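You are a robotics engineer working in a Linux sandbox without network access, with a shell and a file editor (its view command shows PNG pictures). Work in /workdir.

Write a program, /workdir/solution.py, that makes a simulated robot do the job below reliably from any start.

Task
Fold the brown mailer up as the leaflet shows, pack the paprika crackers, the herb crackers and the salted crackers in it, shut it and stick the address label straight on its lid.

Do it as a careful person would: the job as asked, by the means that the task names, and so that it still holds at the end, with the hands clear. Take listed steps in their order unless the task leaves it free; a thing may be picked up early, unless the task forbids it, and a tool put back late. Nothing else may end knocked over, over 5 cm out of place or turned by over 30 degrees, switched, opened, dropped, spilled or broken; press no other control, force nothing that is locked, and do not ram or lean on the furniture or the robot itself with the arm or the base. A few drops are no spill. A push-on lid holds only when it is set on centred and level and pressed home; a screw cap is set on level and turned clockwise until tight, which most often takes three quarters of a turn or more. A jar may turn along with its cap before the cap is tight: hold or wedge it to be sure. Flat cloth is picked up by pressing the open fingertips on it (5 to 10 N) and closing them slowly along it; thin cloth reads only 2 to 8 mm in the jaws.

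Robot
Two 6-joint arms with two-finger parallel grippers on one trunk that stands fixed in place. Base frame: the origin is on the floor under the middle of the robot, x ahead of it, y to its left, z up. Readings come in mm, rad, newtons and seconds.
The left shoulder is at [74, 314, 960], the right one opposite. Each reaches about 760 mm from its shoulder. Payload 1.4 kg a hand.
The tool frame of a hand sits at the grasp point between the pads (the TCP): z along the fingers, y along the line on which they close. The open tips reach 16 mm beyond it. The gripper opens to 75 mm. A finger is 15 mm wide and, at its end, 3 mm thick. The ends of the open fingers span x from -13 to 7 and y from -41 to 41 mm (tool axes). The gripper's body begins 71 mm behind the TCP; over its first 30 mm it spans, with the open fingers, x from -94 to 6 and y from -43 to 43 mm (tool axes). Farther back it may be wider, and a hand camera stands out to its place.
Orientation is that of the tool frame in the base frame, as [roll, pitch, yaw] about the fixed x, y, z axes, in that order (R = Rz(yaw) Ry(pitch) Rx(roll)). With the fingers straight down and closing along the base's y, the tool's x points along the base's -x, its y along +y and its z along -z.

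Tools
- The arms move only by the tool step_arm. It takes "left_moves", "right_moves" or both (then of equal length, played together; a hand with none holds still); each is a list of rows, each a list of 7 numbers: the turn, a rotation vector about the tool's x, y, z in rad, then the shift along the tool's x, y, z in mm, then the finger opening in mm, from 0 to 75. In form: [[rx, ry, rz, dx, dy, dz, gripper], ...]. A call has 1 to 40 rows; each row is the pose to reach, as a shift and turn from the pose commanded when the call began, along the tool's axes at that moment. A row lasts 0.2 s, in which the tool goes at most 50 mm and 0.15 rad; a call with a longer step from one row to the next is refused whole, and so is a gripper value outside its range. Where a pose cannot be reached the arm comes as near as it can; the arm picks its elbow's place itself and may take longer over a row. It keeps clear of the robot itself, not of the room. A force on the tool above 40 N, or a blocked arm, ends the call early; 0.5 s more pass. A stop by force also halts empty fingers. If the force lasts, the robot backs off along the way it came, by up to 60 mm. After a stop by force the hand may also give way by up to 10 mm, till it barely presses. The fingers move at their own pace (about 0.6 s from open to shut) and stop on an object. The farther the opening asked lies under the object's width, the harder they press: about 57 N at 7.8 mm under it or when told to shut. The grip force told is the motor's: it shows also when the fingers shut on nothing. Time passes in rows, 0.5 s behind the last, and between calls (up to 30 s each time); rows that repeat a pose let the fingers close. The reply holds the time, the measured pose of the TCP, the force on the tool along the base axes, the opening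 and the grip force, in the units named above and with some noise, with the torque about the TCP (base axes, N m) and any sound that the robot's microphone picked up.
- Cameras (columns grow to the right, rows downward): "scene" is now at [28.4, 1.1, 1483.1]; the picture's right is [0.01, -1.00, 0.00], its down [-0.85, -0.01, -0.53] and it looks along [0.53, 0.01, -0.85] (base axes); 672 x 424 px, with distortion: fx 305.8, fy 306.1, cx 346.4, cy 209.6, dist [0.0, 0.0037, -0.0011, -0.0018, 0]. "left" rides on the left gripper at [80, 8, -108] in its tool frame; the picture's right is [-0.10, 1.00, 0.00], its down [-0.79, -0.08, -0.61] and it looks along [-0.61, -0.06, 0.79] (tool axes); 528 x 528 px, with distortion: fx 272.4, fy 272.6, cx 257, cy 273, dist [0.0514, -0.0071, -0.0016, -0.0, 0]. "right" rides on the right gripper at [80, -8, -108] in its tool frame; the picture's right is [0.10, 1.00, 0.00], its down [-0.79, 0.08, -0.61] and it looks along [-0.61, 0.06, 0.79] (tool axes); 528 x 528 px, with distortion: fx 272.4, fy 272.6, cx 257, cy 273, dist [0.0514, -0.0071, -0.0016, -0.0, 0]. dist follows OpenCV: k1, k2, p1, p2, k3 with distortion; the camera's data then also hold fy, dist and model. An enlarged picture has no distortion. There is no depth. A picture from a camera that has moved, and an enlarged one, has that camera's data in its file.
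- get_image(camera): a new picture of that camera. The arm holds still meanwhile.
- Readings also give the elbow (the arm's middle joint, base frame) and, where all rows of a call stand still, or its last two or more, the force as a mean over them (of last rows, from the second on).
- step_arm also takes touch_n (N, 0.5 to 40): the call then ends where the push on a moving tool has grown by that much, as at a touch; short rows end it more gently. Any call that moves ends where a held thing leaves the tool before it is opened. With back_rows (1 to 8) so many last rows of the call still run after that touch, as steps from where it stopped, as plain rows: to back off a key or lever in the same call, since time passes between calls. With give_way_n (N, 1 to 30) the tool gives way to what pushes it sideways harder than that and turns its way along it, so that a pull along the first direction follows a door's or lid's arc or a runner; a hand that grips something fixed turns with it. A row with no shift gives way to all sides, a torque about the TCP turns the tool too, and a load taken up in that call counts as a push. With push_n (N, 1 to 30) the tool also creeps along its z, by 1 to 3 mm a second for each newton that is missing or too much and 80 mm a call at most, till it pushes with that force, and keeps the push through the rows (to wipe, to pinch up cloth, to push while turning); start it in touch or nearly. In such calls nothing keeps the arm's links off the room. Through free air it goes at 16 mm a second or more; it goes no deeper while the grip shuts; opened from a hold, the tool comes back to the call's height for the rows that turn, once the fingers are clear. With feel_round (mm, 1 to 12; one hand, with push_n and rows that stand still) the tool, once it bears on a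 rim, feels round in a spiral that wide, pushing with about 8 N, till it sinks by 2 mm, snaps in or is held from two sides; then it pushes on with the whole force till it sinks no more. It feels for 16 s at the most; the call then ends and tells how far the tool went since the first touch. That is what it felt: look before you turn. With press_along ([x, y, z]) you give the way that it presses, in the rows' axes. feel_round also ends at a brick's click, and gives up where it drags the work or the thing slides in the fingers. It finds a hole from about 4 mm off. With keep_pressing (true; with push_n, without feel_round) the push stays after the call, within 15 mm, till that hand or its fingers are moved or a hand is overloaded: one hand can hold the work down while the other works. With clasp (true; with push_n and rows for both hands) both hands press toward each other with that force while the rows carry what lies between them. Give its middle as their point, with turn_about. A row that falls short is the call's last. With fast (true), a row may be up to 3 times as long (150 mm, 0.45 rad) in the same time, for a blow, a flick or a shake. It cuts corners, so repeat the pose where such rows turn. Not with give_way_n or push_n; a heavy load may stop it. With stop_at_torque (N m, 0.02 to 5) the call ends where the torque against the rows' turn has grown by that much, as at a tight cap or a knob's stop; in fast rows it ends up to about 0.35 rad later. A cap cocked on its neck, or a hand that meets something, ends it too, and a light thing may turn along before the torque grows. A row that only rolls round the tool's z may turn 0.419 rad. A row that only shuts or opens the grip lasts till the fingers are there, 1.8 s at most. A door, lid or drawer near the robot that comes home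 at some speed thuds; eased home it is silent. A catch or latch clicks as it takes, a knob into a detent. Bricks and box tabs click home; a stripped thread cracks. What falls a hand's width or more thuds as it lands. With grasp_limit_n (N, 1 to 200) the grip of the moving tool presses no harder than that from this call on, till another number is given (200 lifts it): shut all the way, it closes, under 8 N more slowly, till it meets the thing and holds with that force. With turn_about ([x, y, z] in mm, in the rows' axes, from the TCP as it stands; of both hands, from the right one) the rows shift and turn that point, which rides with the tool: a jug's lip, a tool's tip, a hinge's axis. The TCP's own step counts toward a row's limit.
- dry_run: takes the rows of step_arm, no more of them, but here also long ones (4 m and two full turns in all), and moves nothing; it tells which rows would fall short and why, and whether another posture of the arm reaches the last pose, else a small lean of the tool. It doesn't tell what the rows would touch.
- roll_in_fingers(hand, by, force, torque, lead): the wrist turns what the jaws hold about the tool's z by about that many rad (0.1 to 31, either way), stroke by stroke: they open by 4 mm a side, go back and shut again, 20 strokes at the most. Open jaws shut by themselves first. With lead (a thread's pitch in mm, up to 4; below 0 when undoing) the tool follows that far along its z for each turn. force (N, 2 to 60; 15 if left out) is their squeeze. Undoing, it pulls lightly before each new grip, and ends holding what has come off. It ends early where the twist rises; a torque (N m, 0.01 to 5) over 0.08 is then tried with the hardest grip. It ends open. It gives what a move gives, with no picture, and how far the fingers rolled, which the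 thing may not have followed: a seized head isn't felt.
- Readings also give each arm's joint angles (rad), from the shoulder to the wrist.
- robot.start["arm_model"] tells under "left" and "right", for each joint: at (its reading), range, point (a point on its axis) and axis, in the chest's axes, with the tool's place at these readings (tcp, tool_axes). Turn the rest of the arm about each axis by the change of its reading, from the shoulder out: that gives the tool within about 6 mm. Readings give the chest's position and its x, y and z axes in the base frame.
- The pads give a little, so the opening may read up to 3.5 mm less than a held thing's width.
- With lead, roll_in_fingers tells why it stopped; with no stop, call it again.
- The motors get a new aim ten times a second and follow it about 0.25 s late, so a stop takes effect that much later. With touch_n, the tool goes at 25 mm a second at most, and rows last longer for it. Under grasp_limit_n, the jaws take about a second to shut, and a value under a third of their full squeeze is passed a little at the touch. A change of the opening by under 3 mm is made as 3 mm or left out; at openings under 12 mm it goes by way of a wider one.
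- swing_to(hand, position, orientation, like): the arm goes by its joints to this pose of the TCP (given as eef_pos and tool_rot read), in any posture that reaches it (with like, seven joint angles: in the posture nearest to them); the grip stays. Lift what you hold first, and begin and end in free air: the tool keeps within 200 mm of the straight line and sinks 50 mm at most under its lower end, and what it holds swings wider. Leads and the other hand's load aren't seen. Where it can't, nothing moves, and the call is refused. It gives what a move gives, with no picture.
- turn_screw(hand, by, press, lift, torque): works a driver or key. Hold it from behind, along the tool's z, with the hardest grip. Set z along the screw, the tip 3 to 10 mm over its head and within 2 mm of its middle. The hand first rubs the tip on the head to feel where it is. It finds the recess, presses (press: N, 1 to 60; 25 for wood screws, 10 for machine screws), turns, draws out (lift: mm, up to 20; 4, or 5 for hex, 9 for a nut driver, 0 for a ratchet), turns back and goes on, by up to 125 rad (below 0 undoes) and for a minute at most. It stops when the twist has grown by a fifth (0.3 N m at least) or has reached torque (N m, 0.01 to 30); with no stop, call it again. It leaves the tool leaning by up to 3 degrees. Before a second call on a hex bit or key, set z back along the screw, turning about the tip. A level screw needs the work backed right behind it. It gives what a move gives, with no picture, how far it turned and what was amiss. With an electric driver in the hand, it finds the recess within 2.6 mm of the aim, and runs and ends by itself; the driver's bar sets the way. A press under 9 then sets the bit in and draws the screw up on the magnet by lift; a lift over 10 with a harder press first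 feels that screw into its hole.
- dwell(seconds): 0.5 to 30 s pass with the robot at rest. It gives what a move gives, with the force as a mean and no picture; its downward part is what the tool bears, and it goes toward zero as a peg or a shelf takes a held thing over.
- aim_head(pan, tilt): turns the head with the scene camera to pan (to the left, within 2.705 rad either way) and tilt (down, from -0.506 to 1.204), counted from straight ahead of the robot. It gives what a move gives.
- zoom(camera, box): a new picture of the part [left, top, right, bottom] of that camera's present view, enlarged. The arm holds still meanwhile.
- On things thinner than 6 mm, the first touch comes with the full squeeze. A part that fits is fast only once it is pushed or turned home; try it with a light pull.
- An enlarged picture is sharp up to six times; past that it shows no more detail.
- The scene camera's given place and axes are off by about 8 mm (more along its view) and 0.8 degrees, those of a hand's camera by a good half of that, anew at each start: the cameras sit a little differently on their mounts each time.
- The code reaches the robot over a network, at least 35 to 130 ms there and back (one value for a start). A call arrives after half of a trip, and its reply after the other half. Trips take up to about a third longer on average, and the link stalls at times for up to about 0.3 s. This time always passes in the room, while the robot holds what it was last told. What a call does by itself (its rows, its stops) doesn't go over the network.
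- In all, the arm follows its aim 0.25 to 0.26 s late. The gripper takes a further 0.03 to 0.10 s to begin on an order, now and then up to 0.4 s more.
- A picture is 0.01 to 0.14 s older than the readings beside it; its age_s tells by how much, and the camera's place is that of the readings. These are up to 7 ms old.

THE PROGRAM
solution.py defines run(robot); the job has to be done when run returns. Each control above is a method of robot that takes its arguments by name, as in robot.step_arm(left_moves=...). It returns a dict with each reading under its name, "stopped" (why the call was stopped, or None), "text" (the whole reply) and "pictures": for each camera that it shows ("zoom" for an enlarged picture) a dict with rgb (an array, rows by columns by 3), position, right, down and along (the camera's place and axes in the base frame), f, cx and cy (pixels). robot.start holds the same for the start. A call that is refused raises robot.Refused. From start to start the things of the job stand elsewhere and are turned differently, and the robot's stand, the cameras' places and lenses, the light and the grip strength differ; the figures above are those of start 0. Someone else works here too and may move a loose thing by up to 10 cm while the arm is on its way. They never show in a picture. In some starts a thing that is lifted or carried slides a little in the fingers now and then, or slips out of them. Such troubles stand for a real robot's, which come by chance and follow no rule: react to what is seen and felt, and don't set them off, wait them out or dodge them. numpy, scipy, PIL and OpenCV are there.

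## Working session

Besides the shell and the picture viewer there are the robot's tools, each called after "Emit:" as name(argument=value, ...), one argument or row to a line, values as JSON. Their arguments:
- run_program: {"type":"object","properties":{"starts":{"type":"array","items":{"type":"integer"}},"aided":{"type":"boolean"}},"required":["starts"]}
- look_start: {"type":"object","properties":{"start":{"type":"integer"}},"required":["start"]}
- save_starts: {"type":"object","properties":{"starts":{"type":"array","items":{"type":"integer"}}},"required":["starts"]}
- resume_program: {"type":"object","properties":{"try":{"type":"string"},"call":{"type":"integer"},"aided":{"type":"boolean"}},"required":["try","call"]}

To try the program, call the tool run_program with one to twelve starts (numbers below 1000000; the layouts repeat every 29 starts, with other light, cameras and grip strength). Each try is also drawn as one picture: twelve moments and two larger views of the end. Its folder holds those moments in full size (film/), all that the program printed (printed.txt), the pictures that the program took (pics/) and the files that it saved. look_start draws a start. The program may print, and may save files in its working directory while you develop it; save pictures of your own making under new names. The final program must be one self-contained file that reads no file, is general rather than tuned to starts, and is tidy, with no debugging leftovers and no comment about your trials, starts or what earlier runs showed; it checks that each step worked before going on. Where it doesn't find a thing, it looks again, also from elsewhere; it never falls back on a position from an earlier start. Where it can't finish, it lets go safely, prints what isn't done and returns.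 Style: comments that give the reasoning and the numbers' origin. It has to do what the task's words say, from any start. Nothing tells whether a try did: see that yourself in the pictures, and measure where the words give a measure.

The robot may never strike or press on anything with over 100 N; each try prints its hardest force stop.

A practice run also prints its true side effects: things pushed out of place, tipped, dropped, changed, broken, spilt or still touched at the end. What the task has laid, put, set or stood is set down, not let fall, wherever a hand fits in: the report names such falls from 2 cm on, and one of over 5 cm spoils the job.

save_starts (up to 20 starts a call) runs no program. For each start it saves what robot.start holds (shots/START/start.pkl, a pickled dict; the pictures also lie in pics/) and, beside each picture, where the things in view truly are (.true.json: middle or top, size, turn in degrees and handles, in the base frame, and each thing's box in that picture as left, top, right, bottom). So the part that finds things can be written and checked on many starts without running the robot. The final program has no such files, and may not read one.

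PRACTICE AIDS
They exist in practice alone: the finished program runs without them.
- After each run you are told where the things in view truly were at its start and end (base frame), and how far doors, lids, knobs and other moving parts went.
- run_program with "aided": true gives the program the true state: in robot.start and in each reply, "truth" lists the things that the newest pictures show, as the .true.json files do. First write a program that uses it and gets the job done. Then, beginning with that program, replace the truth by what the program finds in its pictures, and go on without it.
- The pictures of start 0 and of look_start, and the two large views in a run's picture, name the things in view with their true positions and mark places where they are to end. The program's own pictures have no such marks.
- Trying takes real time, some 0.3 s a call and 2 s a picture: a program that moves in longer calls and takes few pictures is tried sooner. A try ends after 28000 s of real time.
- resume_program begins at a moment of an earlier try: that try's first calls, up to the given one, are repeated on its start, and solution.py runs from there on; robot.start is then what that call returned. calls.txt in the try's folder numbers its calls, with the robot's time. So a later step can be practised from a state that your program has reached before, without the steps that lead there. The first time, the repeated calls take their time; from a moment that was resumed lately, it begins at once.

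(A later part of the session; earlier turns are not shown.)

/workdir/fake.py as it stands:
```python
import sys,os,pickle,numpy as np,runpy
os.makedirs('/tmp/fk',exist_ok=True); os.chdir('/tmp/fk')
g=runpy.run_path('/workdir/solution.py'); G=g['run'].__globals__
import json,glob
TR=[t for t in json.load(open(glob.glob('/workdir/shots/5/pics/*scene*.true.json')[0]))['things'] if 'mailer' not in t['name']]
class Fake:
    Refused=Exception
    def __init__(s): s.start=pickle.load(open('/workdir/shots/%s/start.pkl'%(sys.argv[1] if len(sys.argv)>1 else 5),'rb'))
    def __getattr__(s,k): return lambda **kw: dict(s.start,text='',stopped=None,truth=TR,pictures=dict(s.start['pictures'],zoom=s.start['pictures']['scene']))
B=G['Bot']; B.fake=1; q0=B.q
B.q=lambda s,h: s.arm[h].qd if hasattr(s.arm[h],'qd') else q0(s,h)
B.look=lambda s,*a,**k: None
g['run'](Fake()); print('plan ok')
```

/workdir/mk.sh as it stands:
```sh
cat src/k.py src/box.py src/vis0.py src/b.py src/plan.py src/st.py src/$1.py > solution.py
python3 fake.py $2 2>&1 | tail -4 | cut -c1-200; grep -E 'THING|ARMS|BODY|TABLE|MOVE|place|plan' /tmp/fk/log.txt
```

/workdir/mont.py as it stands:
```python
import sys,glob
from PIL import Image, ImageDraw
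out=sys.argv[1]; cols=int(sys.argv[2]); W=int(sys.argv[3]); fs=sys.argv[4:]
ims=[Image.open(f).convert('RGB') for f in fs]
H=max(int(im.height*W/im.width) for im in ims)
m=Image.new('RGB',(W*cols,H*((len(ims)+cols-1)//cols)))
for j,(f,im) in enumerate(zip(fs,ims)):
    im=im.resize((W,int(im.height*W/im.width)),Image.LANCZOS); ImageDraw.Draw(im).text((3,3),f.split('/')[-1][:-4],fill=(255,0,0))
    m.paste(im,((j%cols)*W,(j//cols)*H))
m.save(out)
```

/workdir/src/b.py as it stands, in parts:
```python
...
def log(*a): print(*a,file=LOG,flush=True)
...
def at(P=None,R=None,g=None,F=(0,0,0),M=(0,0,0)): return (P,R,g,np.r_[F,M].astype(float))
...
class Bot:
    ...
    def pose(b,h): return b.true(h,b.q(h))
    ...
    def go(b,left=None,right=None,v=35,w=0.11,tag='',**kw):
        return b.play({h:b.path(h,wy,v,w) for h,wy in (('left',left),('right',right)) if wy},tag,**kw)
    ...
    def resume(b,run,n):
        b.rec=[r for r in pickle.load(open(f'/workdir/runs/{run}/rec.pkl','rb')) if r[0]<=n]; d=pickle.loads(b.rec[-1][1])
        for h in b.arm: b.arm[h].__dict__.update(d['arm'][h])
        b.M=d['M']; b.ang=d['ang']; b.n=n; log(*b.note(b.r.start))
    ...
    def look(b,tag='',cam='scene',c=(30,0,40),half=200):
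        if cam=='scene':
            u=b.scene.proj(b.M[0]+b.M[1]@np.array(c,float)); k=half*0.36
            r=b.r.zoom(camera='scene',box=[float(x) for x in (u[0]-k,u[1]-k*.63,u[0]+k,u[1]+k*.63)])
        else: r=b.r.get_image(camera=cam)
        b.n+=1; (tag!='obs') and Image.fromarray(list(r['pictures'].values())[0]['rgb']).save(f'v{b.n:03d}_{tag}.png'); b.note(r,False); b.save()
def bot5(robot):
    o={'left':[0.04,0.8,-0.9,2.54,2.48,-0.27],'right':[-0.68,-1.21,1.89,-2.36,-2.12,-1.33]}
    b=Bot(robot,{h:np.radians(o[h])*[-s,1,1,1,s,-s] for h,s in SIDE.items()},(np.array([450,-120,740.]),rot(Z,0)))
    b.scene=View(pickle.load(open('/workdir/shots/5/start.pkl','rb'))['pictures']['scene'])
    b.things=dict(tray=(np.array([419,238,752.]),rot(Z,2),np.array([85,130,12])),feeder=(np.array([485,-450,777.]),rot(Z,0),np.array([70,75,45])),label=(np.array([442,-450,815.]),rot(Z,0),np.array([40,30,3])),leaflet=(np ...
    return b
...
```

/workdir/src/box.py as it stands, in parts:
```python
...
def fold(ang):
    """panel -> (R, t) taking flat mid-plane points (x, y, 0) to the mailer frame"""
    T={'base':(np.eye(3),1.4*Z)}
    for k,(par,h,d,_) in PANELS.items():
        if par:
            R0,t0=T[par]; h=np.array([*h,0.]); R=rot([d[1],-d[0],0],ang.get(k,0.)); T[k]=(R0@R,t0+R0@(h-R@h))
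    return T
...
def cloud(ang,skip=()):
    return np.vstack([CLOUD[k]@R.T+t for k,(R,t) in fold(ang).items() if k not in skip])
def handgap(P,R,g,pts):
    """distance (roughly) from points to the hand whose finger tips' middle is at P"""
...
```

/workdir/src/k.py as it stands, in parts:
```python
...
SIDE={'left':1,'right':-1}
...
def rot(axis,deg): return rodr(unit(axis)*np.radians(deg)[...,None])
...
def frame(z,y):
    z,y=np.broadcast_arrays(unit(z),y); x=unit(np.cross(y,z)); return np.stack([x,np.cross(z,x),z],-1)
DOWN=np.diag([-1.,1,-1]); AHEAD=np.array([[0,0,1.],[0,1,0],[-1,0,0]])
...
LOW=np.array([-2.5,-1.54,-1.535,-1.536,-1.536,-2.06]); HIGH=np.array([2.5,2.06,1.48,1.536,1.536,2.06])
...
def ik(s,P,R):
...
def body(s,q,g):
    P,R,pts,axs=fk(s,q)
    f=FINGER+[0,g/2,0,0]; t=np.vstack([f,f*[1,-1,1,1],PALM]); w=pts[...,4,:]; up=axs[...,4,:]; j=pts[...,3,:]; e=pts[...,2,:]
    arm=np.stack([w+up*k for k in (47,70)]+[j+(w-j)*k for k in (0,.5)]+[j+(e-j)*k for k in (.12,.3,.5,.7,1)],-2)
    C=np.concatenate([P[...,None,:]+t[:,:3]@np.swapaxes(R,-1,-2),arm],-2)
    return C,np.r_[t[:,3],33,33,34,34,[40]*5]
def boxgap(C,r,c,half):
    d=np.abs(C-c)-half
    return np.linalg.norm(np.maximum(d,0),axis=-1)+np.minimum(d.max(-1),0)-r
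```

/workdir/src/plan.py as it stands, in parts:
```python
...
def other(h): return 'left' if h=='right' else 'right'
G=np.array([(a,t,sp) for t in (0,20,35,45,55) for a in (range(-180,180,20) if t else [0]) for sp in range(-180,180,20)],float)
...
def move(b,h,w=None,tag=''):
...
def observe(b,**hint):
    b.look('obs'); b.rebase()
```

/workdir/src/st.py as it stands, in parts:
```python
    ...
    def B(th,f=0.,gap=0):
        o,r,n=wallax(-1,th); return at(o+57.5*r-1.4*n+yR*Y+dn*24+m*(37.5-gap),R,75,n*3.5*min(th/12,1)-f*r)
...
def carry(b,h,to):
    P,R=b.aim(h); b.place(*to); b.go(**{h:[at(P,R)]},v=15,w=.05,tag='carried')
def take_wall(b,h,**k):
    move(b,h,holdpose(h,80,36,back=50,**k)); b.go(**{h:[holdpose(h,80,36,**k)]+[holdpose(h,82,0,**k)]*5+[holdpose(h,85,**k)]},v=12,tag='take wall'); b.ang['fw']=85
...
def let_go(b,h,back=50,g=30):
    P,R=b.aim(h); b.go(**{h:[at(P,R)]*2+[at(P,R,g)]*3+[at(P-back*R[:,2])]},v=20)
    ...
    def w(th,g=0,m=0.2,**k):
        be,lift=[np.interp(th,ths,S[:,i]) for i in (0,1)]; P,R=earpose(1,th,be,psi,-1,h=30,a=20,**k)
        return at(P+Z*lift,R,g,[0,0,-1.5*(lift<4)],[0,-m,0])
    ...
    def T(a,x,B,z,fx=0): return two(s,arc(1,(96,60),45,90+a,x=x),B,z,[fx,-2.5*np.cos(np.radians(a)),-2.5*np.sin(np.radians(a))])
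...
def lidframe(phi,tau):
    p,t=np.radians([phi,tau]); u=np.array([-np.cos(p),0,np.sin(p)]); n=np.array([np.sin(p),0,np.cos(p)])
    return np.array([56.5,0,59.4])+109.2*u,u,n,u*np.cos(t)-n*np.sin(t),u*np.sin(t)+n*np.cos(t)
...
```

```bash
cd /workdir && ls runs/065_start5/v*.png | xargs -n1 basename | tr '\n' ' '; python3 mont.py pics/a.png 5 330 runs/065_start5/v*{in,grip,peel,up,over,36,_6,press,m10,m35,end}.png runs/064_start5/v*{packed,off}.png
```

```text
v004_a.png v007_in.png v008_in.png v010_grip.png v011_grip.png v013_peel.png v014_peel.png v016_up.png v017_up.png v019_over.png v020_over.png v022_36.png v024_6.png v025_6.png v029_press.png v031_open.png v033_m10.png v035_m35.png v037_end.png v040_end.png 
```

View /workdir/pics/a.png

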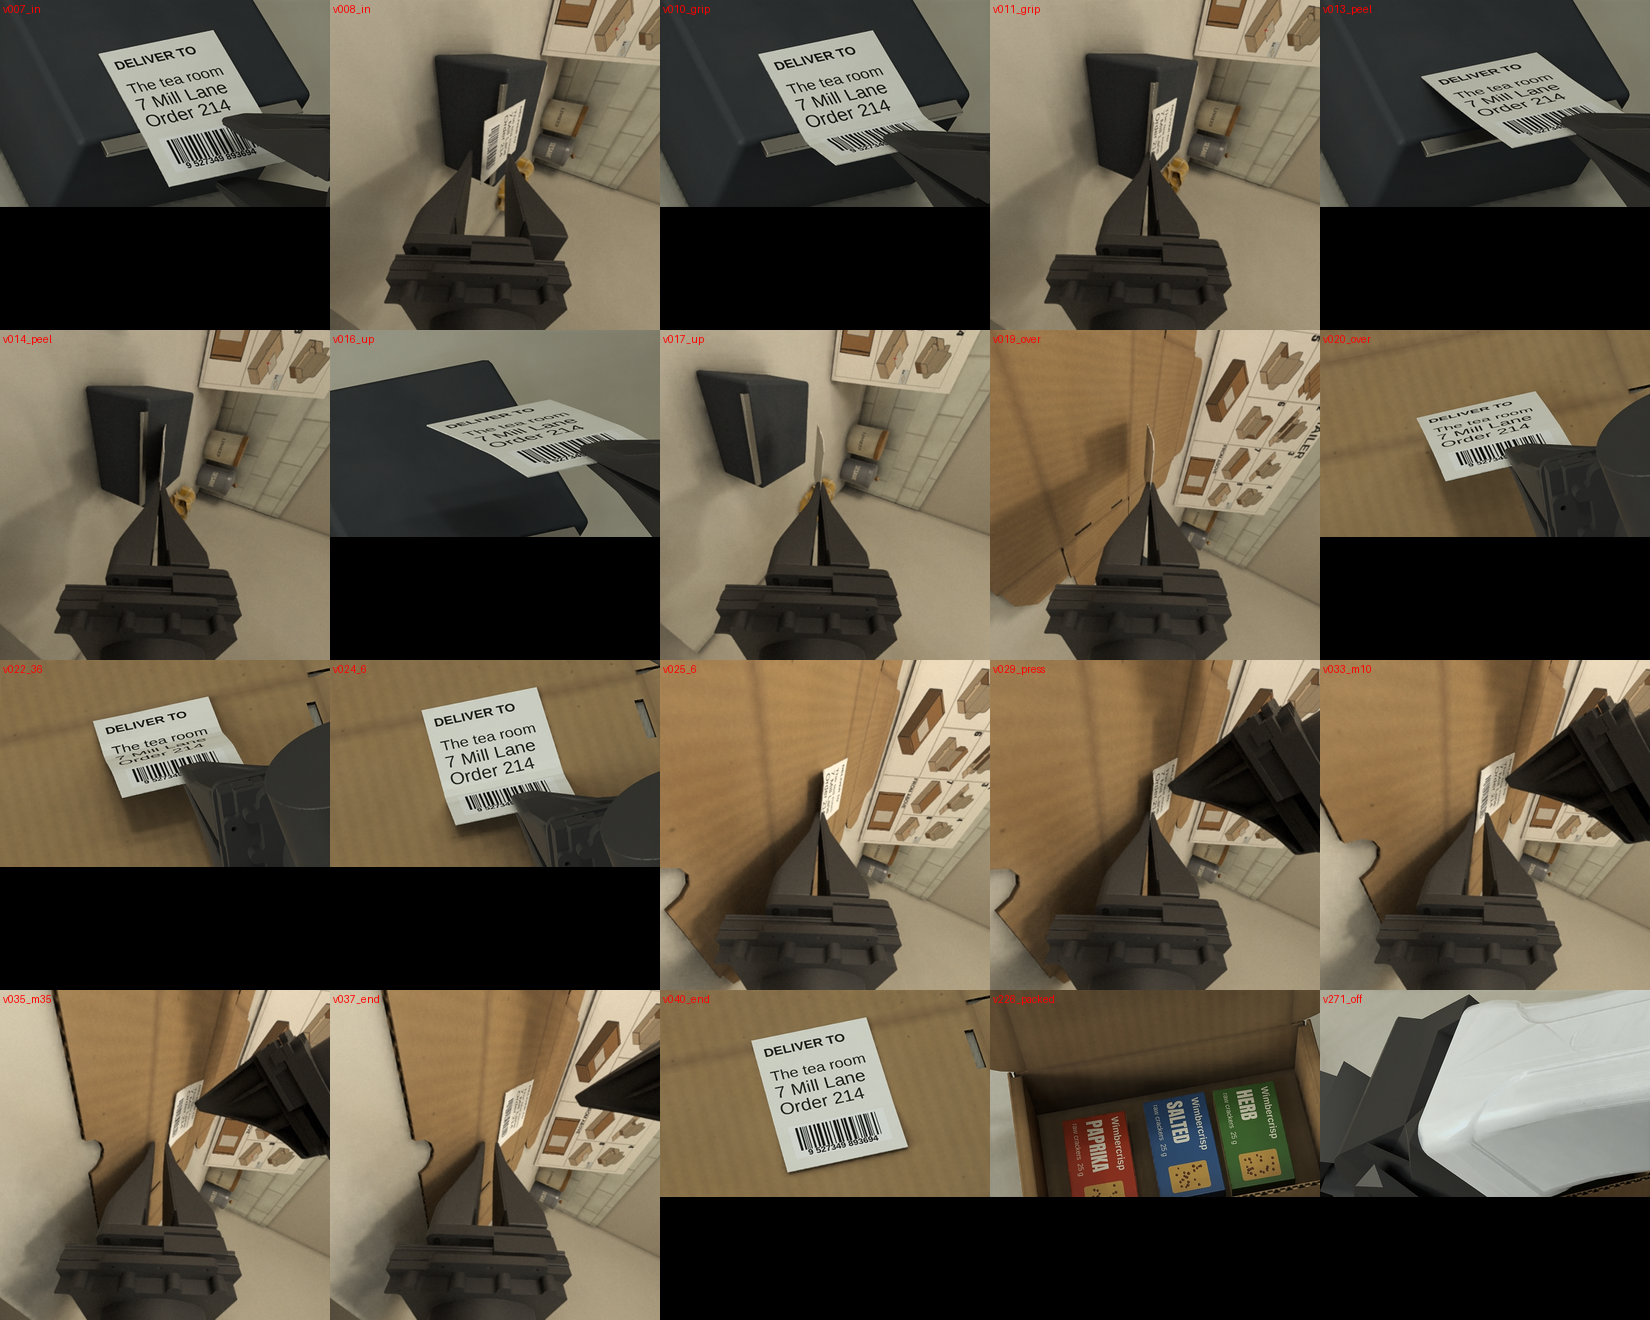

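```bash
cd /workdir && cat > s9.py <<'E'
exec(open('src/k.py').read()); exec(open('src/box.py').read())
A0=dict(fw=90,bw=90,**{n+k:90 for n in 'lr' for k in ('ow','wt','iw','fe','be')})
def grasp(ang,name,p,d,var):
    R,t=fold(ang)[name]; return R@[*p,0]+t,frame(-R@[*d,0],var*R[:,2])
XS=np.arange(330,471,20.); YS=np.arange(-120,121,30.)
O=np.array([[(x,y,740) for y in YS] for x in XS])
def scan(title,poses,yaw=0):
    sl=np.full(O.shape[:2],9.); bg=sl*99; Rz=rot(Z,yaw); cl=[]
    for s,P,R,g,ang,skip in poses:
        q,k=ik(s,O+Rz@P,Rz@R); B,r=body(s,q,g); sl=np.minimum(sl,k); bg=np.minimum(bg,boxgap(B,r,[0,0,500],[162,400,360]).min(-1))
        cl.append('%d'%min(handgap(P,R,g,cloud(ang,skip)),(B[4,4,:-9,2]-r[:-9]).min()-740))
    print(title,'clear',*cl)
    return [''.join('B' if b<22 and k>.08 else '.' if k<.03 else '+' if k<.1 else str(min(9,int(k*10))) for k,b in zip(a[::-1],c[::-1])) for a,c in zip(sl,bg)][::-1]
def show(ms):
    for r in zip(XS[::-1],*ms): print('%d'%r[0],*r[1:],sep='   ')
sd=lambda a:np.sin(np.radians(a)); cd=lambda a:np.cos(np.radians(a))
if __name__=='__main__':
  ms=[]
  for var in (1,-1):
    for eps in (-15,0,15,30):
      ms.append(scan(f'F var{var} eps{eps}',[(1,*grasp({**A0,'tf':t},'tf',(253,60),(sd(eps),cd(eps)),var),3,{**A0,'tf':t},('tf',)) for t in (0,30,60,90,120,140)]))
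  show(ms); ms=[]
  for var in (1,-1):
    for lam in (50,65,75,85):
      ms.append(scan(f'W1 var{var} lam{lam}',[(1,*grasp({**A0,'llw':t,'tf':72},'llw',(114.5+55,86+24),(cd(lam),sd(lam)),var),3,{**A0,'llw':t,'tf':72},('llw',)) for t in (0,30,60,80,90,100)]))
  show(ms); ms=[]
  for var in (1,-1):
    for lam in (50,65,75,85):
      ms.append(scan(f'W2 var{var} lam{lam}',[(1,*grasp({**A0,'l':t},'l',(114.5+72,58),(cd(lam),sd(lam)),var),8,{**A0,'llw':175,'tf':72,'l':t},('llw','l')) for t in (0,20,40,55,65)]))
  show(ms)
E
python3 s9.py
```

```text
F var1 eps-15 clear -8 -11 -9 -5 -6 -7
F var1 eps0 clear 1 -10 -6 -4 -6 -10
F var1 eps15 clear 1 -2 -2 0 -4 -10
F var1 eps30 clear 18 18 13 5 0 -5
F var-1 eps-15 clear 11 13 12 1 -7 -11
F var-1 eps0 clear 22 22 22 22 4 -3
F var-1 eps15 clear 19 19 19 19 12 3
F var-1 eps30 clear 18 18 18 18 -6 -9
470   .........   .........   .........   .........   .........   .........   .........   .........
450   .........   .........   .........   .........   .........   .........   .........   .........
430   .........   .........   .........   .........   .........   .........   .........   .........
410   .........   .........   .........   .........   .........   .........   .........   .........
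390   .........   .........   .........   .........   .........   .........   .........   .........
370   .........   .........   .........   .........   .........   .........   .........   .........
350   .........   .........   .........   .........   .........   .........   .........   .........
330   .........   .........   .........   .........   .........   .........   .........   .........
W1 var1 lam50 clear 12 13 13 14 14 13
W1 var1 lam65 clear 14 14 15 9 9 6
W1 var1 lam75 clear 18 18 18 -7 -8 -10
W1 var1 lam85 clear 20 20 10 -11 -10 -5
W1 var-1 lam50 clear 17 17 5 -4 -8 -10
W1 var-1 lam65 clear 18 18 15 5 0 -4
W1 var-1 lam75 clear 19 20 20 14 10 6
W1 var-1 lam85 clear 21 21 21 22 22 16
470   .........   .........   .........   .........   234566665   +24444445   ..2222233   ....++112
450   .........   .........   .........   .........   345666777   124444445   ..1222233   ......+11
430   .........   .........   .........   .........   345666777   +23444445   ..1222233   .......+1
410   .........   .........   .........   .........   345667777   +23444445   ..1222233   ........+
390   .........   .........   .........   .........   345667777   +23344455   ..1222333   ........+
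370   .........   .........   .........   .........   345556777   .12234455   ..1122333   .........
350   .........   .........   .........   .........   344456677   .11223444   ..+112233   .........
330   .........   .........   .........   .........   233445677   .+1122344   ...++1232   .........
W2 var1 lam50 clear 5 5 5 5 5
W2 var1 lam65 clear 16 16 16 16 9
W2 var1 lam75 clear 22 22 19 11 6
W2 var1 lam85 clear 24 18 12 6 2
W2 var-1 lam50 clear -2 -2 -2 -2 -2
W2 var-1 lam65 clear -3 -3 -3 -3 -3
W2 var-1 lam75 clear -2 -2 -2 -2 -2
W2 var-1 lam85 clear 4 4 4 4 4
470   433221+..   23332+...   +122+....   ..+......   211112233   321111112   +12111111   ..+++++++
450   432221+..   23321+...   +122+....   ..+......   11++11223   321++++11   .11++.++1   ..++....+
430   321111+..   23321+...   +122+....   ..+......   +...++122   31+....+1   .1+.....+   ..+......
410   311+++...   2321+....   +121.....   ..+......   ......+12   2+......+   .1.......   ..+......
390   21.......   231+.....   +121.....   ..+......   ......+11   1........   .1.......   .........
370   1........   22+......   +11......   ..+......   .......+1   1........   .1.......   .........
350   1........   22.......   +11......   ..+......   ........B   +........   .+.......   .........
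330   +........   11.......   +1.......   ..+......   ........B   .........   .........   .........
```

```bash
cd /workdir && cat > s10.py <<'E'
from s9 import *
for var in (1,-1):
  for eps in (15,30):
    print(var,eps)
    for t in (0,45,90,115,140):
        P,R=grasp({**A0,'tf':t},'tf',(253,60),(sd(eps),cd(eps)),var)
        print('  ',t,*[np.degrees(ik(1,P+[x,y,740],R)[0]).round().astype(int) for x,y in ((380,-50),(380,60),(450,0))])
print('W2')
for lam in (40,50,65):
  for t in (0,30,55):
    P,R=grasp({**A0,'l':t},'l',(114.5+72,58),(cd(lam),sd(lam)),1)
    print('  ',lam,t,*[np.degrees(ik(1,P+[x,y,740],R)[0]).round().astype(int) for x,y in ((380,-50),(380,60),(450,0))])
print(np.degrees(LOW),np.degrees(HIGH))
E
python3 s10.py
```

```text
1 15
   0 [ -15   34   27  -15  -69 -136] [  1  38  13  43 -75 -86] [  -7   45    1   20  -74 -114]
   45 [ -16   35   38  -51  -61 -114] [  1  30  37 -18 -76 -86] [  -7   41   21  -30  -69 -104]
   90 [-17  44  41 -86 -58 -90] [  1  43  45 -88 -76 -90] [ -7  50  25 -75 -68 -90]
   115 [ -17   52   38 -102  -59  -76] [   1   56   39 -121  -76  -92] [ -7  58  21 -96 -68 -82]
   140 [ -16   59   32 -116  -62  -63] [   1   65   27 -146  -76  -94] [  -7   66   13 -114  -70  -74]
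1 30
   0 [ -16   29   17   18  -56 -120] [  0  31  12  47 -60 -90] [  -8   43   -8   42  -59 -105]
   45 [ -19   22   44  -37  -45 -109] [  0  18  45 -18 -60 -90] [  -9   30   28  -22  -53 -100]
   90 [-21  42  52 -94 -39 -90] [  0  41  57 -98 -60 -90] [ -9  45  38 -84 -51 -90]
   115 [ -20   57   45 -118  -41  -79] [   0   59   47 -132  -60  -90] [  -9   60   31 -110  -51  -84]
   140 [ -19   69   32 -134  -46  -69] [   0   72   31 -153  -60  -90] [  -9   72   15 -128  -54  -79]
-1 15
   0 [-18  23  21  -4 -66  38] [ -2  25  11  45 -75  81] [-10  36  -3  25 -72  57]
   45 [-23  16  50 -47 -55  61] [ -3   9  51 -22 -73  83] [-12  23  35 -32 -65  70]
   90 [-26  41  58 -99 -49  90] [  -3   41   65 -105  -72   90] [-13  43  47 -90 -62  90]
   115 [ -25   59   50 -119  -51  106] [  -3   63   53 -137  -72   94] [ -13   60   38 -112  -63  102]
   140 [ -23   72   35 -128  -56  122] [  -3   77   34 -154  -73   98] [ -12   74   20 -124  -66  112]
-1 30
   0 [-22  23   7  26 -53  51] [ -7  22   6  50 -59  77] [-13  38 -16  47 -58  65]
   45 [-30   7  49 -30 -35  64] [ -9  -2  55 -17 -53  79] [-17  15  37 -21 -46  72]
   90 [ -35   40   63 -103  -25   90] [ -11   42   73 -115  -49   90] [-20  41  54 -95 -40  90]
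   115 [ -34   65   51 -130  -28  105] [ -11   71   57 -147  -50   97] [ -19   65   41 -122  -42  101]
   140 [ -29   81   30 -139  -37  118] [  -9   85   33 -158  -54  102] [ -17   82   18 -134  -47  109]
W2
   40 0 [ -21   33   11   29  -37 -116] [ -5  31  14  41 -40 -96] [ -12   45  -11   46  -39 -105]
   40 30 [ -26   20   45  -18  -24 -115] [ -6  15  50  -9 -37 -97] [ -14   27   31   -7  -32 -105]
   40 55 [ -32   31   63  -67  -12 -108] [ -8  27  71 -66 -33 -95] [ -17   34   52  -56  -25 -101]
   50 0 [ -18   35   16   18  -47 -117] [ -2  35  15  38 -50 -93] [  -9   47   -7   39  -49 -104]
   50 30 [ -23   26   46  -28  -36 -114] [ -3  22  48 -12 -49 -94] [ -11   33   30  -13  -43 -104]
   50 55 [ -26   37   59  -72  -27 -107] [ -3  34  65 -66 -47 -93] [ -13   39   47  -58  -39 -100]
   65 0 [ -16   40   23   -4  -61 -124] [  0  42  16  33 -65 -89] [  -7   51   -2   25  -64 -107]
   65 30 [ -19   37   43  -44  -52 -117] [  0  33  42 -15 -65 -89] [  -8   43   26  -21  -60 -105]
   65 55 [ -21   47   51  -78  -47 -107] [  0  42  55 -62 -65 -90] [  -9   49   37  -59  -57 -100]
[-143.2  -88.2  -87.9  -88.   -88.  -118. ] [143.2 118.   84.8  88.   88.  118. ]
```

```bash
cd /workdir && cat >> src/st.py <<'E'
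def sd(a): return np.sin(np.radians(a))
def cd(a): return np.cos(np.radians(a))
UP=dict(fw=90,bw=90)
def on(h,name,ang,u,y,lam,g=0,back=0,off=0,F=(0,0,0)):
    s=SIDE[h]; R,t=fold({**UP,**ang})[name]; d=R@[cd(lam),s*sd(lam),0]
    return at(R@[114.5+u,s*y,off]+t+back*d,frame(-d,-s*R[:,2]),g,F)
def flap(b,h,y=20):
    o=other(h); s=SIDE[h]; G=lambda **k: on(o,'l',{},40,70,68,**k)
    def C(x,z,t,fx=0,fz=0,d=0):
        R=rot(Z,-s*20)@rot(Y,-t)@DOWN; return at(np.array([56.5+x,s*y,168.6+z])+d-7*R[:,0],R,0,[fx,0,fz])
    move(b,o,G(g=36,back=80)); move(b,h,C(30,70,35))
    b.go(**{o:[G(g=36)]+[G()]*3+[G(F=[0,0,-8])],h:[C(36,40,35),C(36,17,35)]},v=20,tag='hold'); P0,R0=b.pose(o)
    def drift():
        P,R=b.pose(o); K=np.array([56.5,s*y,168.6]); d=P+R@R0.T@(K-P0)-K; return d*[1,1,0]
    def where():
        P,R=b.pose(h); return (P+7*R[:,0]-drift()-[56.5,0,168.6])[::2]
    f=4.5; b.go(**{h:[C(20,17,35,-2),C(-28,17,35,-f)],o:[G(F=[2,0,-8])]},v=12,tag='pull'); log('  ',where(),drift())
    for _ in range(3):
        e=where()[0]+28
        if e<5: break
        f+=e/6; b.go(**{h:[C(-28,17,35,-f)]*2},tag='more'); log('  ',where(),drift())
    b.go(**{h:[C(-31,5,38,-f*.3,-4,drift()*.7),C(-31,-5,42,0,-4.5,drift()*.5)],o:[G(F=[0,0,-8])]},v=8,tag='90'); log('  ',where(),drift())
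    d=drift(); b.go(**{h:[C(-25,-22,50,2.5,-3,d),C(-12,-36,55,4,-1.5,d),C(-12,-36,55,4,-1.5,d)]},v=8,tag='160'); log('  ',where(),drift())
    b.go(**{h:[C(-40,-25,55),C(-75,0,55)],o:[G()]+[G(g=30)]*2},v=20,tag='off'); b.ang['tf']=75
def wings(b,top=98):
    W=lambda h,t,**k: on(h,h[0]+'lw',{h[0]+'lw':t},52,110,72,**k); B=lambda f: {h:f(h) for h in SIDE}
    b.go(**B(lambda h:[W(h,0,g=30)]+[W(h,0)]*3),v=15,tag='grip')
    b.go(**B(lambda h:[W(h,t,F=[0,0,-1.5]) for t in np.linspace(0,top,8)[1:]]),w=.13,tag='twist')
    b.go(**B(lambda h:[W(h,t) for t in (80,65,52)]+[W(h,52,g=24)]*2+[W(h,52,g=24,back=45)]),w=.13,tag='back'); b.ang.update(llw=50,rlw=50)
    D=lambda h,y,g=36,f=0,l=0,**k: on(h,'l',{'l':l},50,y,74,g,off=g/2-8.5 if g>17 else 0,F=[0,-SIDE[h]*f,0],**k)
    b.go(**B(lambda h:[W(h,25,g=30,back=60),D(h,140),D(h,112,f=1),D(h,85,f=3.5),D(h,64,f=2)]),v=15,w=.13,tag='die')
    b.go(**B(lambda h:[D(h,64,18,f=1)]*2+[D(h,64,0)]*3),tag='squeeze'); b.ang.update(llw=170,rlw=170)
    return D
def tuck(b,h,D,var=1,y=-15):
    o=other(h); y=-y*SIDE[h]
    b.go(**{h:[D(h,64,24)]*2+[D(h,90,30),D(h,150,30)]},v=20,tag='leave'); b.ang[h[0]+'lw']=85; b.look('left',half=150)
    def low(l,f=5): w=D(o,64,0,l=l); return at(*w[:3],[0,0,-f],[0,-.18-f*.05*sd(l),0])
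    b.go(**{o:[low(l) for l in (5,15,25,35,45,53)]},tag='lower'); b.ang['l']=53
    def one(phi,t,a,g=75,gap=0,f=0):
        K,u,n,_,_=lidframe(phi,80); R=rot(Y,-t)@rot(Z,var*90)@DOWN
        return at(K-a*u+(1.4+gap)*n-g/2*(rot(Y,-t)@X)+y*Y,R,g,-f*n)
    def V(phi,tau,a=30,c=28,f=1.5):
        K,u,n,d,m=lidframe(phi,tau); A=K-a*u+1.4*n; B=K+c*d+1.4*m; j=A-B; t=np.degrees(np.arctan2(j[2],j[0]))
        return at((A+B)/2+y*Y,rot(Y,-t)@rot(Z,var*90)@DOWN,np.linalg.norm(j),-f*n)
    move(b,h,one(37,15,30,gap=45)); b.go(**{h:[one(37,15,30,gap=5),V(37,80),V(37,95)]},v=10,tag='V'); b.look('V',cam=h)
    b.go(**{o:[D(o,64,0,l=53)]+[D(o,64,16,l=53)]*2+[D(o,90,16,l=53),D(o,150,16,l=53)]},v=15,tag='out')
    b.go(**{h:[V(36,108),V(34,116),V(27,116),V(19,112)]},v=5,tag='in'); b.look('in',cam=h)
    b.go(**{h:[one(19,25,28,55,f=3),one(10,22,25,f=4),one(0,22,22,f=6),one(0,22,22,f=9)]},v=6,tag='shut'); b.look('shut',cam=h)
    b.go(**{h:[one(0,22,22),one(0,22,22,gap=70)]},v=12,tag='off'); b.look('off',cam=h)
E
cat > src/e23.py <<'E'
def run(robot):
    b=bot5(robot); b.resume('064_start5',227); b.ang.update(tf=0,l=0,llw=0,rlw=0)
    take_wall(b,'left',y=30,lean=25,hh=36); carry(b,'left',(400,-5,0)); let_go(b,'left',70); move(b,'left'); observe(b)
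    flap(b,'left'); move(b,'left',on('left','llw',{},52,110,72,g=30,back=55)); D=wings(b); tuck(b,'right',D); move(b,'left'); move(b,'right'); observe(b); log(b.ang)
E
grep -n "22[4-9] " runs/064_start5/calls.txt; bash mk.sh e23 >/dev/null; python3 fake.py | tail -3; grep -E 'THING|ARMS|BODY|TABLE|MOVE|NEAR|pack' /tmp/fk/log.txt | sed 's/[LR] e0,0,0 F0,0,[01] g75.0//g' | cut -c1-200
```

```text
224:224 443.4 s step_arm
225:225 443.5 s zoom
226:226 443.6 s zoom
227:227 444.8 s step_arm
228:228 448.9 s step_arm
229:229 450.4 s step_arm
plan ok
229 take wall  | NEAR l:fw -4@10
230 carried  | NEAR l:fw -1@2
231   | NEAR l:fw -0@0
235 hold   | NEAR l:tf 4@3 NEAR r:l -2@4 NEAR r:rlw -2@4
236 pull   | NEAR l:tf -5@1 NEAR r:l -2@0 NEAR r:rlw -2@0
237 90   | NEAR r:l -2@0 NEAR r:rlw -2@0
239 off   | NEAR r:l -2@0 NEAR r:rlw -2@0
241 grip   | NEAR l:llw -2@4 NEAR r:rlw -2@3
242 twist   | ARMS 2@16/17 NEAR l:tf 5@15 NEAR l:llw -2@0 NEAR r:tf 5@16 NEAR r:rlw -2@0
244 die   | NEAR l:llw -9@16 NEAR r:rlw -9@16
245 squeeze   | NEAR l:l -2@2 NEAR l:llw -5@0 NEAR r:l -2@2 NEAR r:rlw -4@2
247 lower  | NEAR l:l -2@0 NEAR l:llw -1@0
249 V  | NEAR r:l 0@4 NEAR r:tf -1@5
250 out  | NEAR l:l -2@0 NEAR l:llw -2@0
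251 in  | NEAR r:l -4@6 NEAR r:tf -5@8
252 shut  | NEAR r:fw 2@0 NEAR r:l -5@3 NEAR r:tf -6@9
253 off  | NEAR r:l 0@6 NEAR r:tf -6@0
```

```bash
cd /workdir && sed -i 's/def wings(b,top=98)/def wings(b,top=93)/' src/st.py && bash mk.sh e23
```

```text
plan ok
```

Emit:
resume_program(
  try="064_start5",
  call=227,
  aided=true,
)

```text
start 5: the program ran to its end; ended at 529 s after 35 calls; force stops 0; side effects: none; picture: runs/066_start5/film.png
truly, at the start (base frame, mm): brown mailer middle [450.0, -120.0, 741.0], turned -90.0 degrees; paprika crackers middle [415.0, 313.0, 753.0], turned -174.0 degrees; brown mailer inside top [454.0, -120.0, 743.0], turned -90.0 degrees; herb crackers middle [419.0, 238.0, 753.0], turned 179.0 degrees; salted crackers middle [422.0, 163.0, 753.0], turned -175.0 degrees; address label middle [442.0, -450.0, 815.0], turned -90.0 degrees; brown mailer right front ear middle [366.0, -240.0, 741.0], turned to -0.0 degrees (shut 90.0, open 0.0); brown mailer front wall middle [365.0, -120.0, 741.0], turned to 0.0 degrees (shut 90.0, open 0.0); brown mailer right outer wall middle [450.0, -248.0, 741.0], turned to -0.0 degrees (shut 90.0, open 0.0); brown mailer right wall top middle [450.0, -280.0, 741.0], turned to 0.0 degrees (shut 90.0, open 0.0); brown mailer right inner wall middle [450.0, -312.0, 741.0], turned to 0.0 degrees (shut 90.0, open 0.0); brown mailer left front ear middle [366.0, 0.0, 741.0], turned to -0.0 degrees (shut 90.0, open 0.0); brown mailer right back ear middle [534.0, -240.0, 741.0], turned to 0.0 degrees (shut 90.0, open 0.0); brown mailer back wall middle [536.0, -120.0, 741.0], turned to -0.0 degrees (shut 90.0, open 0.0); brown mailer left outer wall middle [450.0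, 8.0, 741.0], turned to -0.0 degrees (shut 90.0, open 0.0); brown mailer left wall top middle [450.0, 40.0, 741.0], turned to 0.0 degrees (shut 90.0, open 0.0)
truly, at the end (base frame, mm): brown mailer middle [352.0, -84.0, 741.0], turned -37.0 degrees; paprika crackers middle [317.0, -36.0, 752.0], turned -127.0 degrees; brown mailer inside top [354.0, -81.0, 743.0], turned -37.0 degrees; herb crackers middle [406.0, -102.0, 752.0], turned -127.0 degrees; salted crackers middle [363.0, -71.0, 752.0], turned -124.0 degrees; address label middle [442.0, -450.0, 815.0], turned -90.0 degrees; order tray middle [419.0, 238.0, 746.0], turned -178.0 degrees; brown mailer tuck flap middle [385.0, -40.0, 933.0], turned to 21.5 degrees (shut 90.0, open 0.0); brown mailer front wall middle [318.0, -129.0, 770.0], turned to 89.5 degrees (shut 90.0, open 0.0); brown mailer left lid wing middle [301.0, 29.0, 855.0], turned to -0.3 degrees (shut 90.0, open 0.0); brown mailer right wall top middle [428.0, -141.0, 799.0], turned to 92.1 degrees (shut 90.0, open 0.0); brown mailer right lid wing middle [475.0, -100.0, 855.0], turned to -1.2 degrees (shut 90.0, open 0.0); label feeder middle [485.0, -450.0, 777.0], turned -90.0 degrees; brown mailer right inner wall middle [425.0, -139.0, 771.0], turned to 87.2 degrees (shut 90.0, open 0.0); brown mailer right outer wall middle [431.0, -143.0, 771.0], turned to 89.5 degrees (shut 90.0, open 0.0); brown mailer lid middle [388.0, -36.0, 854.0], turned to -1.6 degrees (shut 90.0, open 0.0)
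truly, parts that move: brown mailer right front ear turns from 90 (shut) to 0 (open) degrees: -0 at the start, -0 to 90 on the way, 89.5 at the end; brown mailer front wall turns from 90 (shut) to 0 (open) degrees: 0 at the start, 0 to 89.5 on the way, 89.5 at the end; brown mailer right outer wall turns from 90 (shut) to 0 (open) degrees: -0 at the start, -0 to 90.4 on the way, 89.5 at the end; brown mailer right wall top turns from 90 (shut) to 0 (open) degrees: 0 at the start, 0 to 94 on the way, 92.1 at the end; brown mailer right inner wall turns from 90 (shut) to 0 (open) degrees: 0 at the start, 0 to 99.1 on the way, 87.2 at the end; brown mailer left front ear turns from 90 (shut) to 0 (open) degrees: -0 at the start, -0 to 89.5 on the way, 89.5 at the end; brown mailer right back ear turns from 90 (shut) to 0 (open) degrees: 0 at the start, 0 to 90 on the way, 89.5 at the end; brown mailer back wall turns from 90 (shut) to 0 (open) degrees: -0 at the start, -0 to 91.3 on the way, 88.6 at the end
```

```bash
cd /workdir && for d in $(ls -d runs/* | tail -1); do echo $d; ls -l --time-style=full-iso $d/solution.py $d/log.txt | cut -c30-; grep -v ^route $d/log.txt | cut -c1-200; tail -3 $d/printed.txt; done
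```

```text
runs/066_start5
5 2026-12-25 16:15:42.704601665 +0000 runs/066_start5/log.txt
3 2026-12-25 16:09:29.390113184 +0000 runs/066_start5/solution.py
lwt=93 rbe=90 rfe=90 riw=86 row=90 rwt=93
229 take wall L e0,-1,3 F0,-1,0 g2.6 | box=4,-2,6,-2,4
230 carried L e-1,-2,4 F1,-1,-2 g2.6 | box=1,-5,5,0,3
233 rebase [400. -10.] 0.0
236 hold L e0,-1,4 F0,-1,0 g0.0 R e-4,0,-5 F1,0,9 g2.2 | box=-4,0,2,0,0
237 pull L e2,-2,8 F5,0,1 g0.0 R e-3,-1,-5 F-5,-3,11 g2.2 | box=-7,-2,2,2,1 l=3 tf=31
   [-24.3  24.8] [-1.6 -1.4  0. ]
238 90 L e9,-2,17 F3,0,5 g0.0 R e-5,0,-5 F-4,-3,11 g2.2 | tf=44
   [-19.7  11.5] [-3.2 -0.2  0. ]
239 160 L e26,-5,39 F0,0,4 g0.0 | tf=51
   [14.1  2.1] [-2.7 -0.2  0. ]
240 off L e7,-3,14 F2,-1,0 g0.0 R e-6,1,-5 F-1,0,1 g30.2 | box=-40,1,2,20,0 l=9 tf=36
MOVE left  gap 5
242 grip L e2,-1,5 F0,-1,0 g0.0 R e-1,0,-3 F-1,0,0 g0.0 |
243 twist L e-2,4,-7 F0,0,1 g0.0 R e-5,-3,-13 F0,-1,-1 g0.0 | box=-54,-54,1,42,0 tf=23
244 back L e1,-4,5 F1,0,0 g24.1 R e0,1,1 F1,1,-1 g24.1 |
245 die L e-1,-7,9 F0,1,0 g36.0 R e-4,5,1 F0,0,0 g36.0 | box=-46,-43,1,52,0
246 squeeze L e2,-2,5 F-1,0,0 g0.0 R e-2,2,-1 F-1,0,0 g0.0 |
247 leave R e-1,0,-2 F0,0,0 g30.0 |
249 lower L e-5,4,-18 F0,-1,2 g0.0 |
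MOVE right  gap 4
251 V R e-9,-4,-8 F2,0,0 g41.5 | box=-12,-71,30,69,31
253 out L e5,-1,6 F0,-1,-2 g16.0 |
254 in R e-7,-2,-8 F0,0,0 g33.5 | box=-13,-73,28,69,28
256 shut R e14,1,20 F2,-3,21 g73.8 | box=-45,-72,25,60,25 l=-8
258 off R e-1,-1,-1 F-1,-1,0 g75.0 | box=-55,-74,27,60,27 l=-2
262 rebase [352. -84.] 53.0
{'fw': 89.5, 'bw': 88.6, 'riw': 87.2, 'rfe': 89.5, 'rwt': 92.1, 'row': 89.5, 'rlw': -1.2, 'rbe': 89.5, 'l': -1.6, 'tf': 21.5, 'lfe': 89.5, 'low': 89.6, 'lwt': 93.8, 'lbe': 89.5, 'liw': 85.4, 'llw': -0
```

```bash
cd /workdir && python3 - <<'E'
s=open('src/st.py').read()
i=s.index("def flap(b,h,y=20):"); j=s.index("def wings(b")
s=s[:i]+'''def need(b,h,lo,hi):
    if not getattr(b,'fake',0) and not lo<b.last[h+'_grip_width']<hi: raise RuntimeError('grip '+h)
def flap(b,h,y=42,r=30,lam=42):
    o=other(h); s=SIDE[h]; G=lambda **k: on(o,'l',{},42,70,68,**k)
    def T(tool,tau=None,g=0,back=0,f=0,r=r):
        w=on(h,'tf',{'tf':tool},109.2+r,y,lam,g,back)
        if tau is None: return w
        n=fold({**UP,'tf':tool})['tf'][0][:,2]; R,t=fold({**UP,'tf':tau})['tf']
        return at(R@[223.7+r,s*y,-1.4]+t+n*g/2-back*w[1][:,2],w[1],g,f*R[:,2])
    move(b,o,G(g=36,back=80)); move(b,h,T(0,g=30,back=55))
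    b.go(**{o:[G(g=36)]+[G()]*3+[G(F=[0,0,-5])],h:[T(0,g=30)]*3+[T(0)]*3},v=20,tag='hold'); need(b,h,1.5,4); need(b,o,1.5,4)
    b.go(**{h:[T(t) for t in (20,40,58,74)]},w=.13,tag='twist'); b.look('twist',cam=h)
    b.go(**{h:[T(74,76,16,f=4),T(72,88,36,f=6),T(68,105,50,f=6),T(62,125,56,f=6),T(55,145,56,f=6),T(52,160,56,f=6),T(52,160,56,f=6)]},v=8,tag='over'); b.look('over',cam=h)
    b.go(**{h:[T(58,130,56,f=2),T(66,100,50),T(70,70,36),T(70,68,30,back=50)]},v=15,tag='off'); b.look('off',half=150); b.go(**{o:[G()]+[G(g=30)]*2}); b.ang['tf']=max(b.ang['tf'],75*getattr(b,'fake',0))
    if b.ang['tf']<55: raise RuntimeError('flap')
'''+s[j:]
s=s.replace("+[W(h,0)]*3),v=15,tag='grip')","+[W(h,0)]*3),v=15,tag='grip'); need(b,'left',1.5,4); need(b,'right',1.5,4)")
s=s.replace("tag='squeeze'); b.ang.update(llw=170,rlw=170)","tag='squeeze'); b.ang.update(llw=170,rlw=170); b.look('squeeze',half=150); need(b,'left',3.5,20)")
open('src/st.py','w').write(s)
E
cat > src/e23.py <<'E'
def run(robot):
    b=bot5(robot); b.resume('066_start5',233); b.ang.update(tf=0,l=0,llw=0,rlw=0)
    flap(b,'left'); move(b,'left',on('left','llw',{},52,110,72,g=30,back=55)); D=wings(b); tuck(b,'right',D); move(b,'left'); move(b,'right'); observe(b); log(b.ang)
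E
bash mk.sh e23 >/dev/null; python3 fake.py | tail -3; grep -E 'THING|ARMS|BODY|TABLE|MOVE|NEAR|pack' /tmp/fk/log.txt | sed 's/[LR] e0,0,0 F0,0,[01] g75.0//g' | cut -c1-200 | head -9
```

```text
plan ok
236 hold   | NEAR l:tf -2@5 NEAR r:l -1@4 NEAR r:rlw -1@4
237 twist  | NEAR l:tf -2@0
240   | NEAR r:l -1@0 NEAR r:rlw -1@0
242 grip   | NEAR l:llw -1@4 NEAR r:rlw -1@3
243 twist   | NEAR l:llw -3@0 NEAR r:rlw -3@0
245 die   | NEAR l:llw -10@15 NEAR r:rlw -10@17
246 squeeze   | NEAR l:l -1@2 NEAR l:llw -5@0 NEAR r:l -1@2 NEAR r:rlw -3@2
248 lower  | NEAR l:l -2@0 NEAR l:llw -2@0
250 V  | NEAR r:l 1@4 NEAR r:tf -1@5
```

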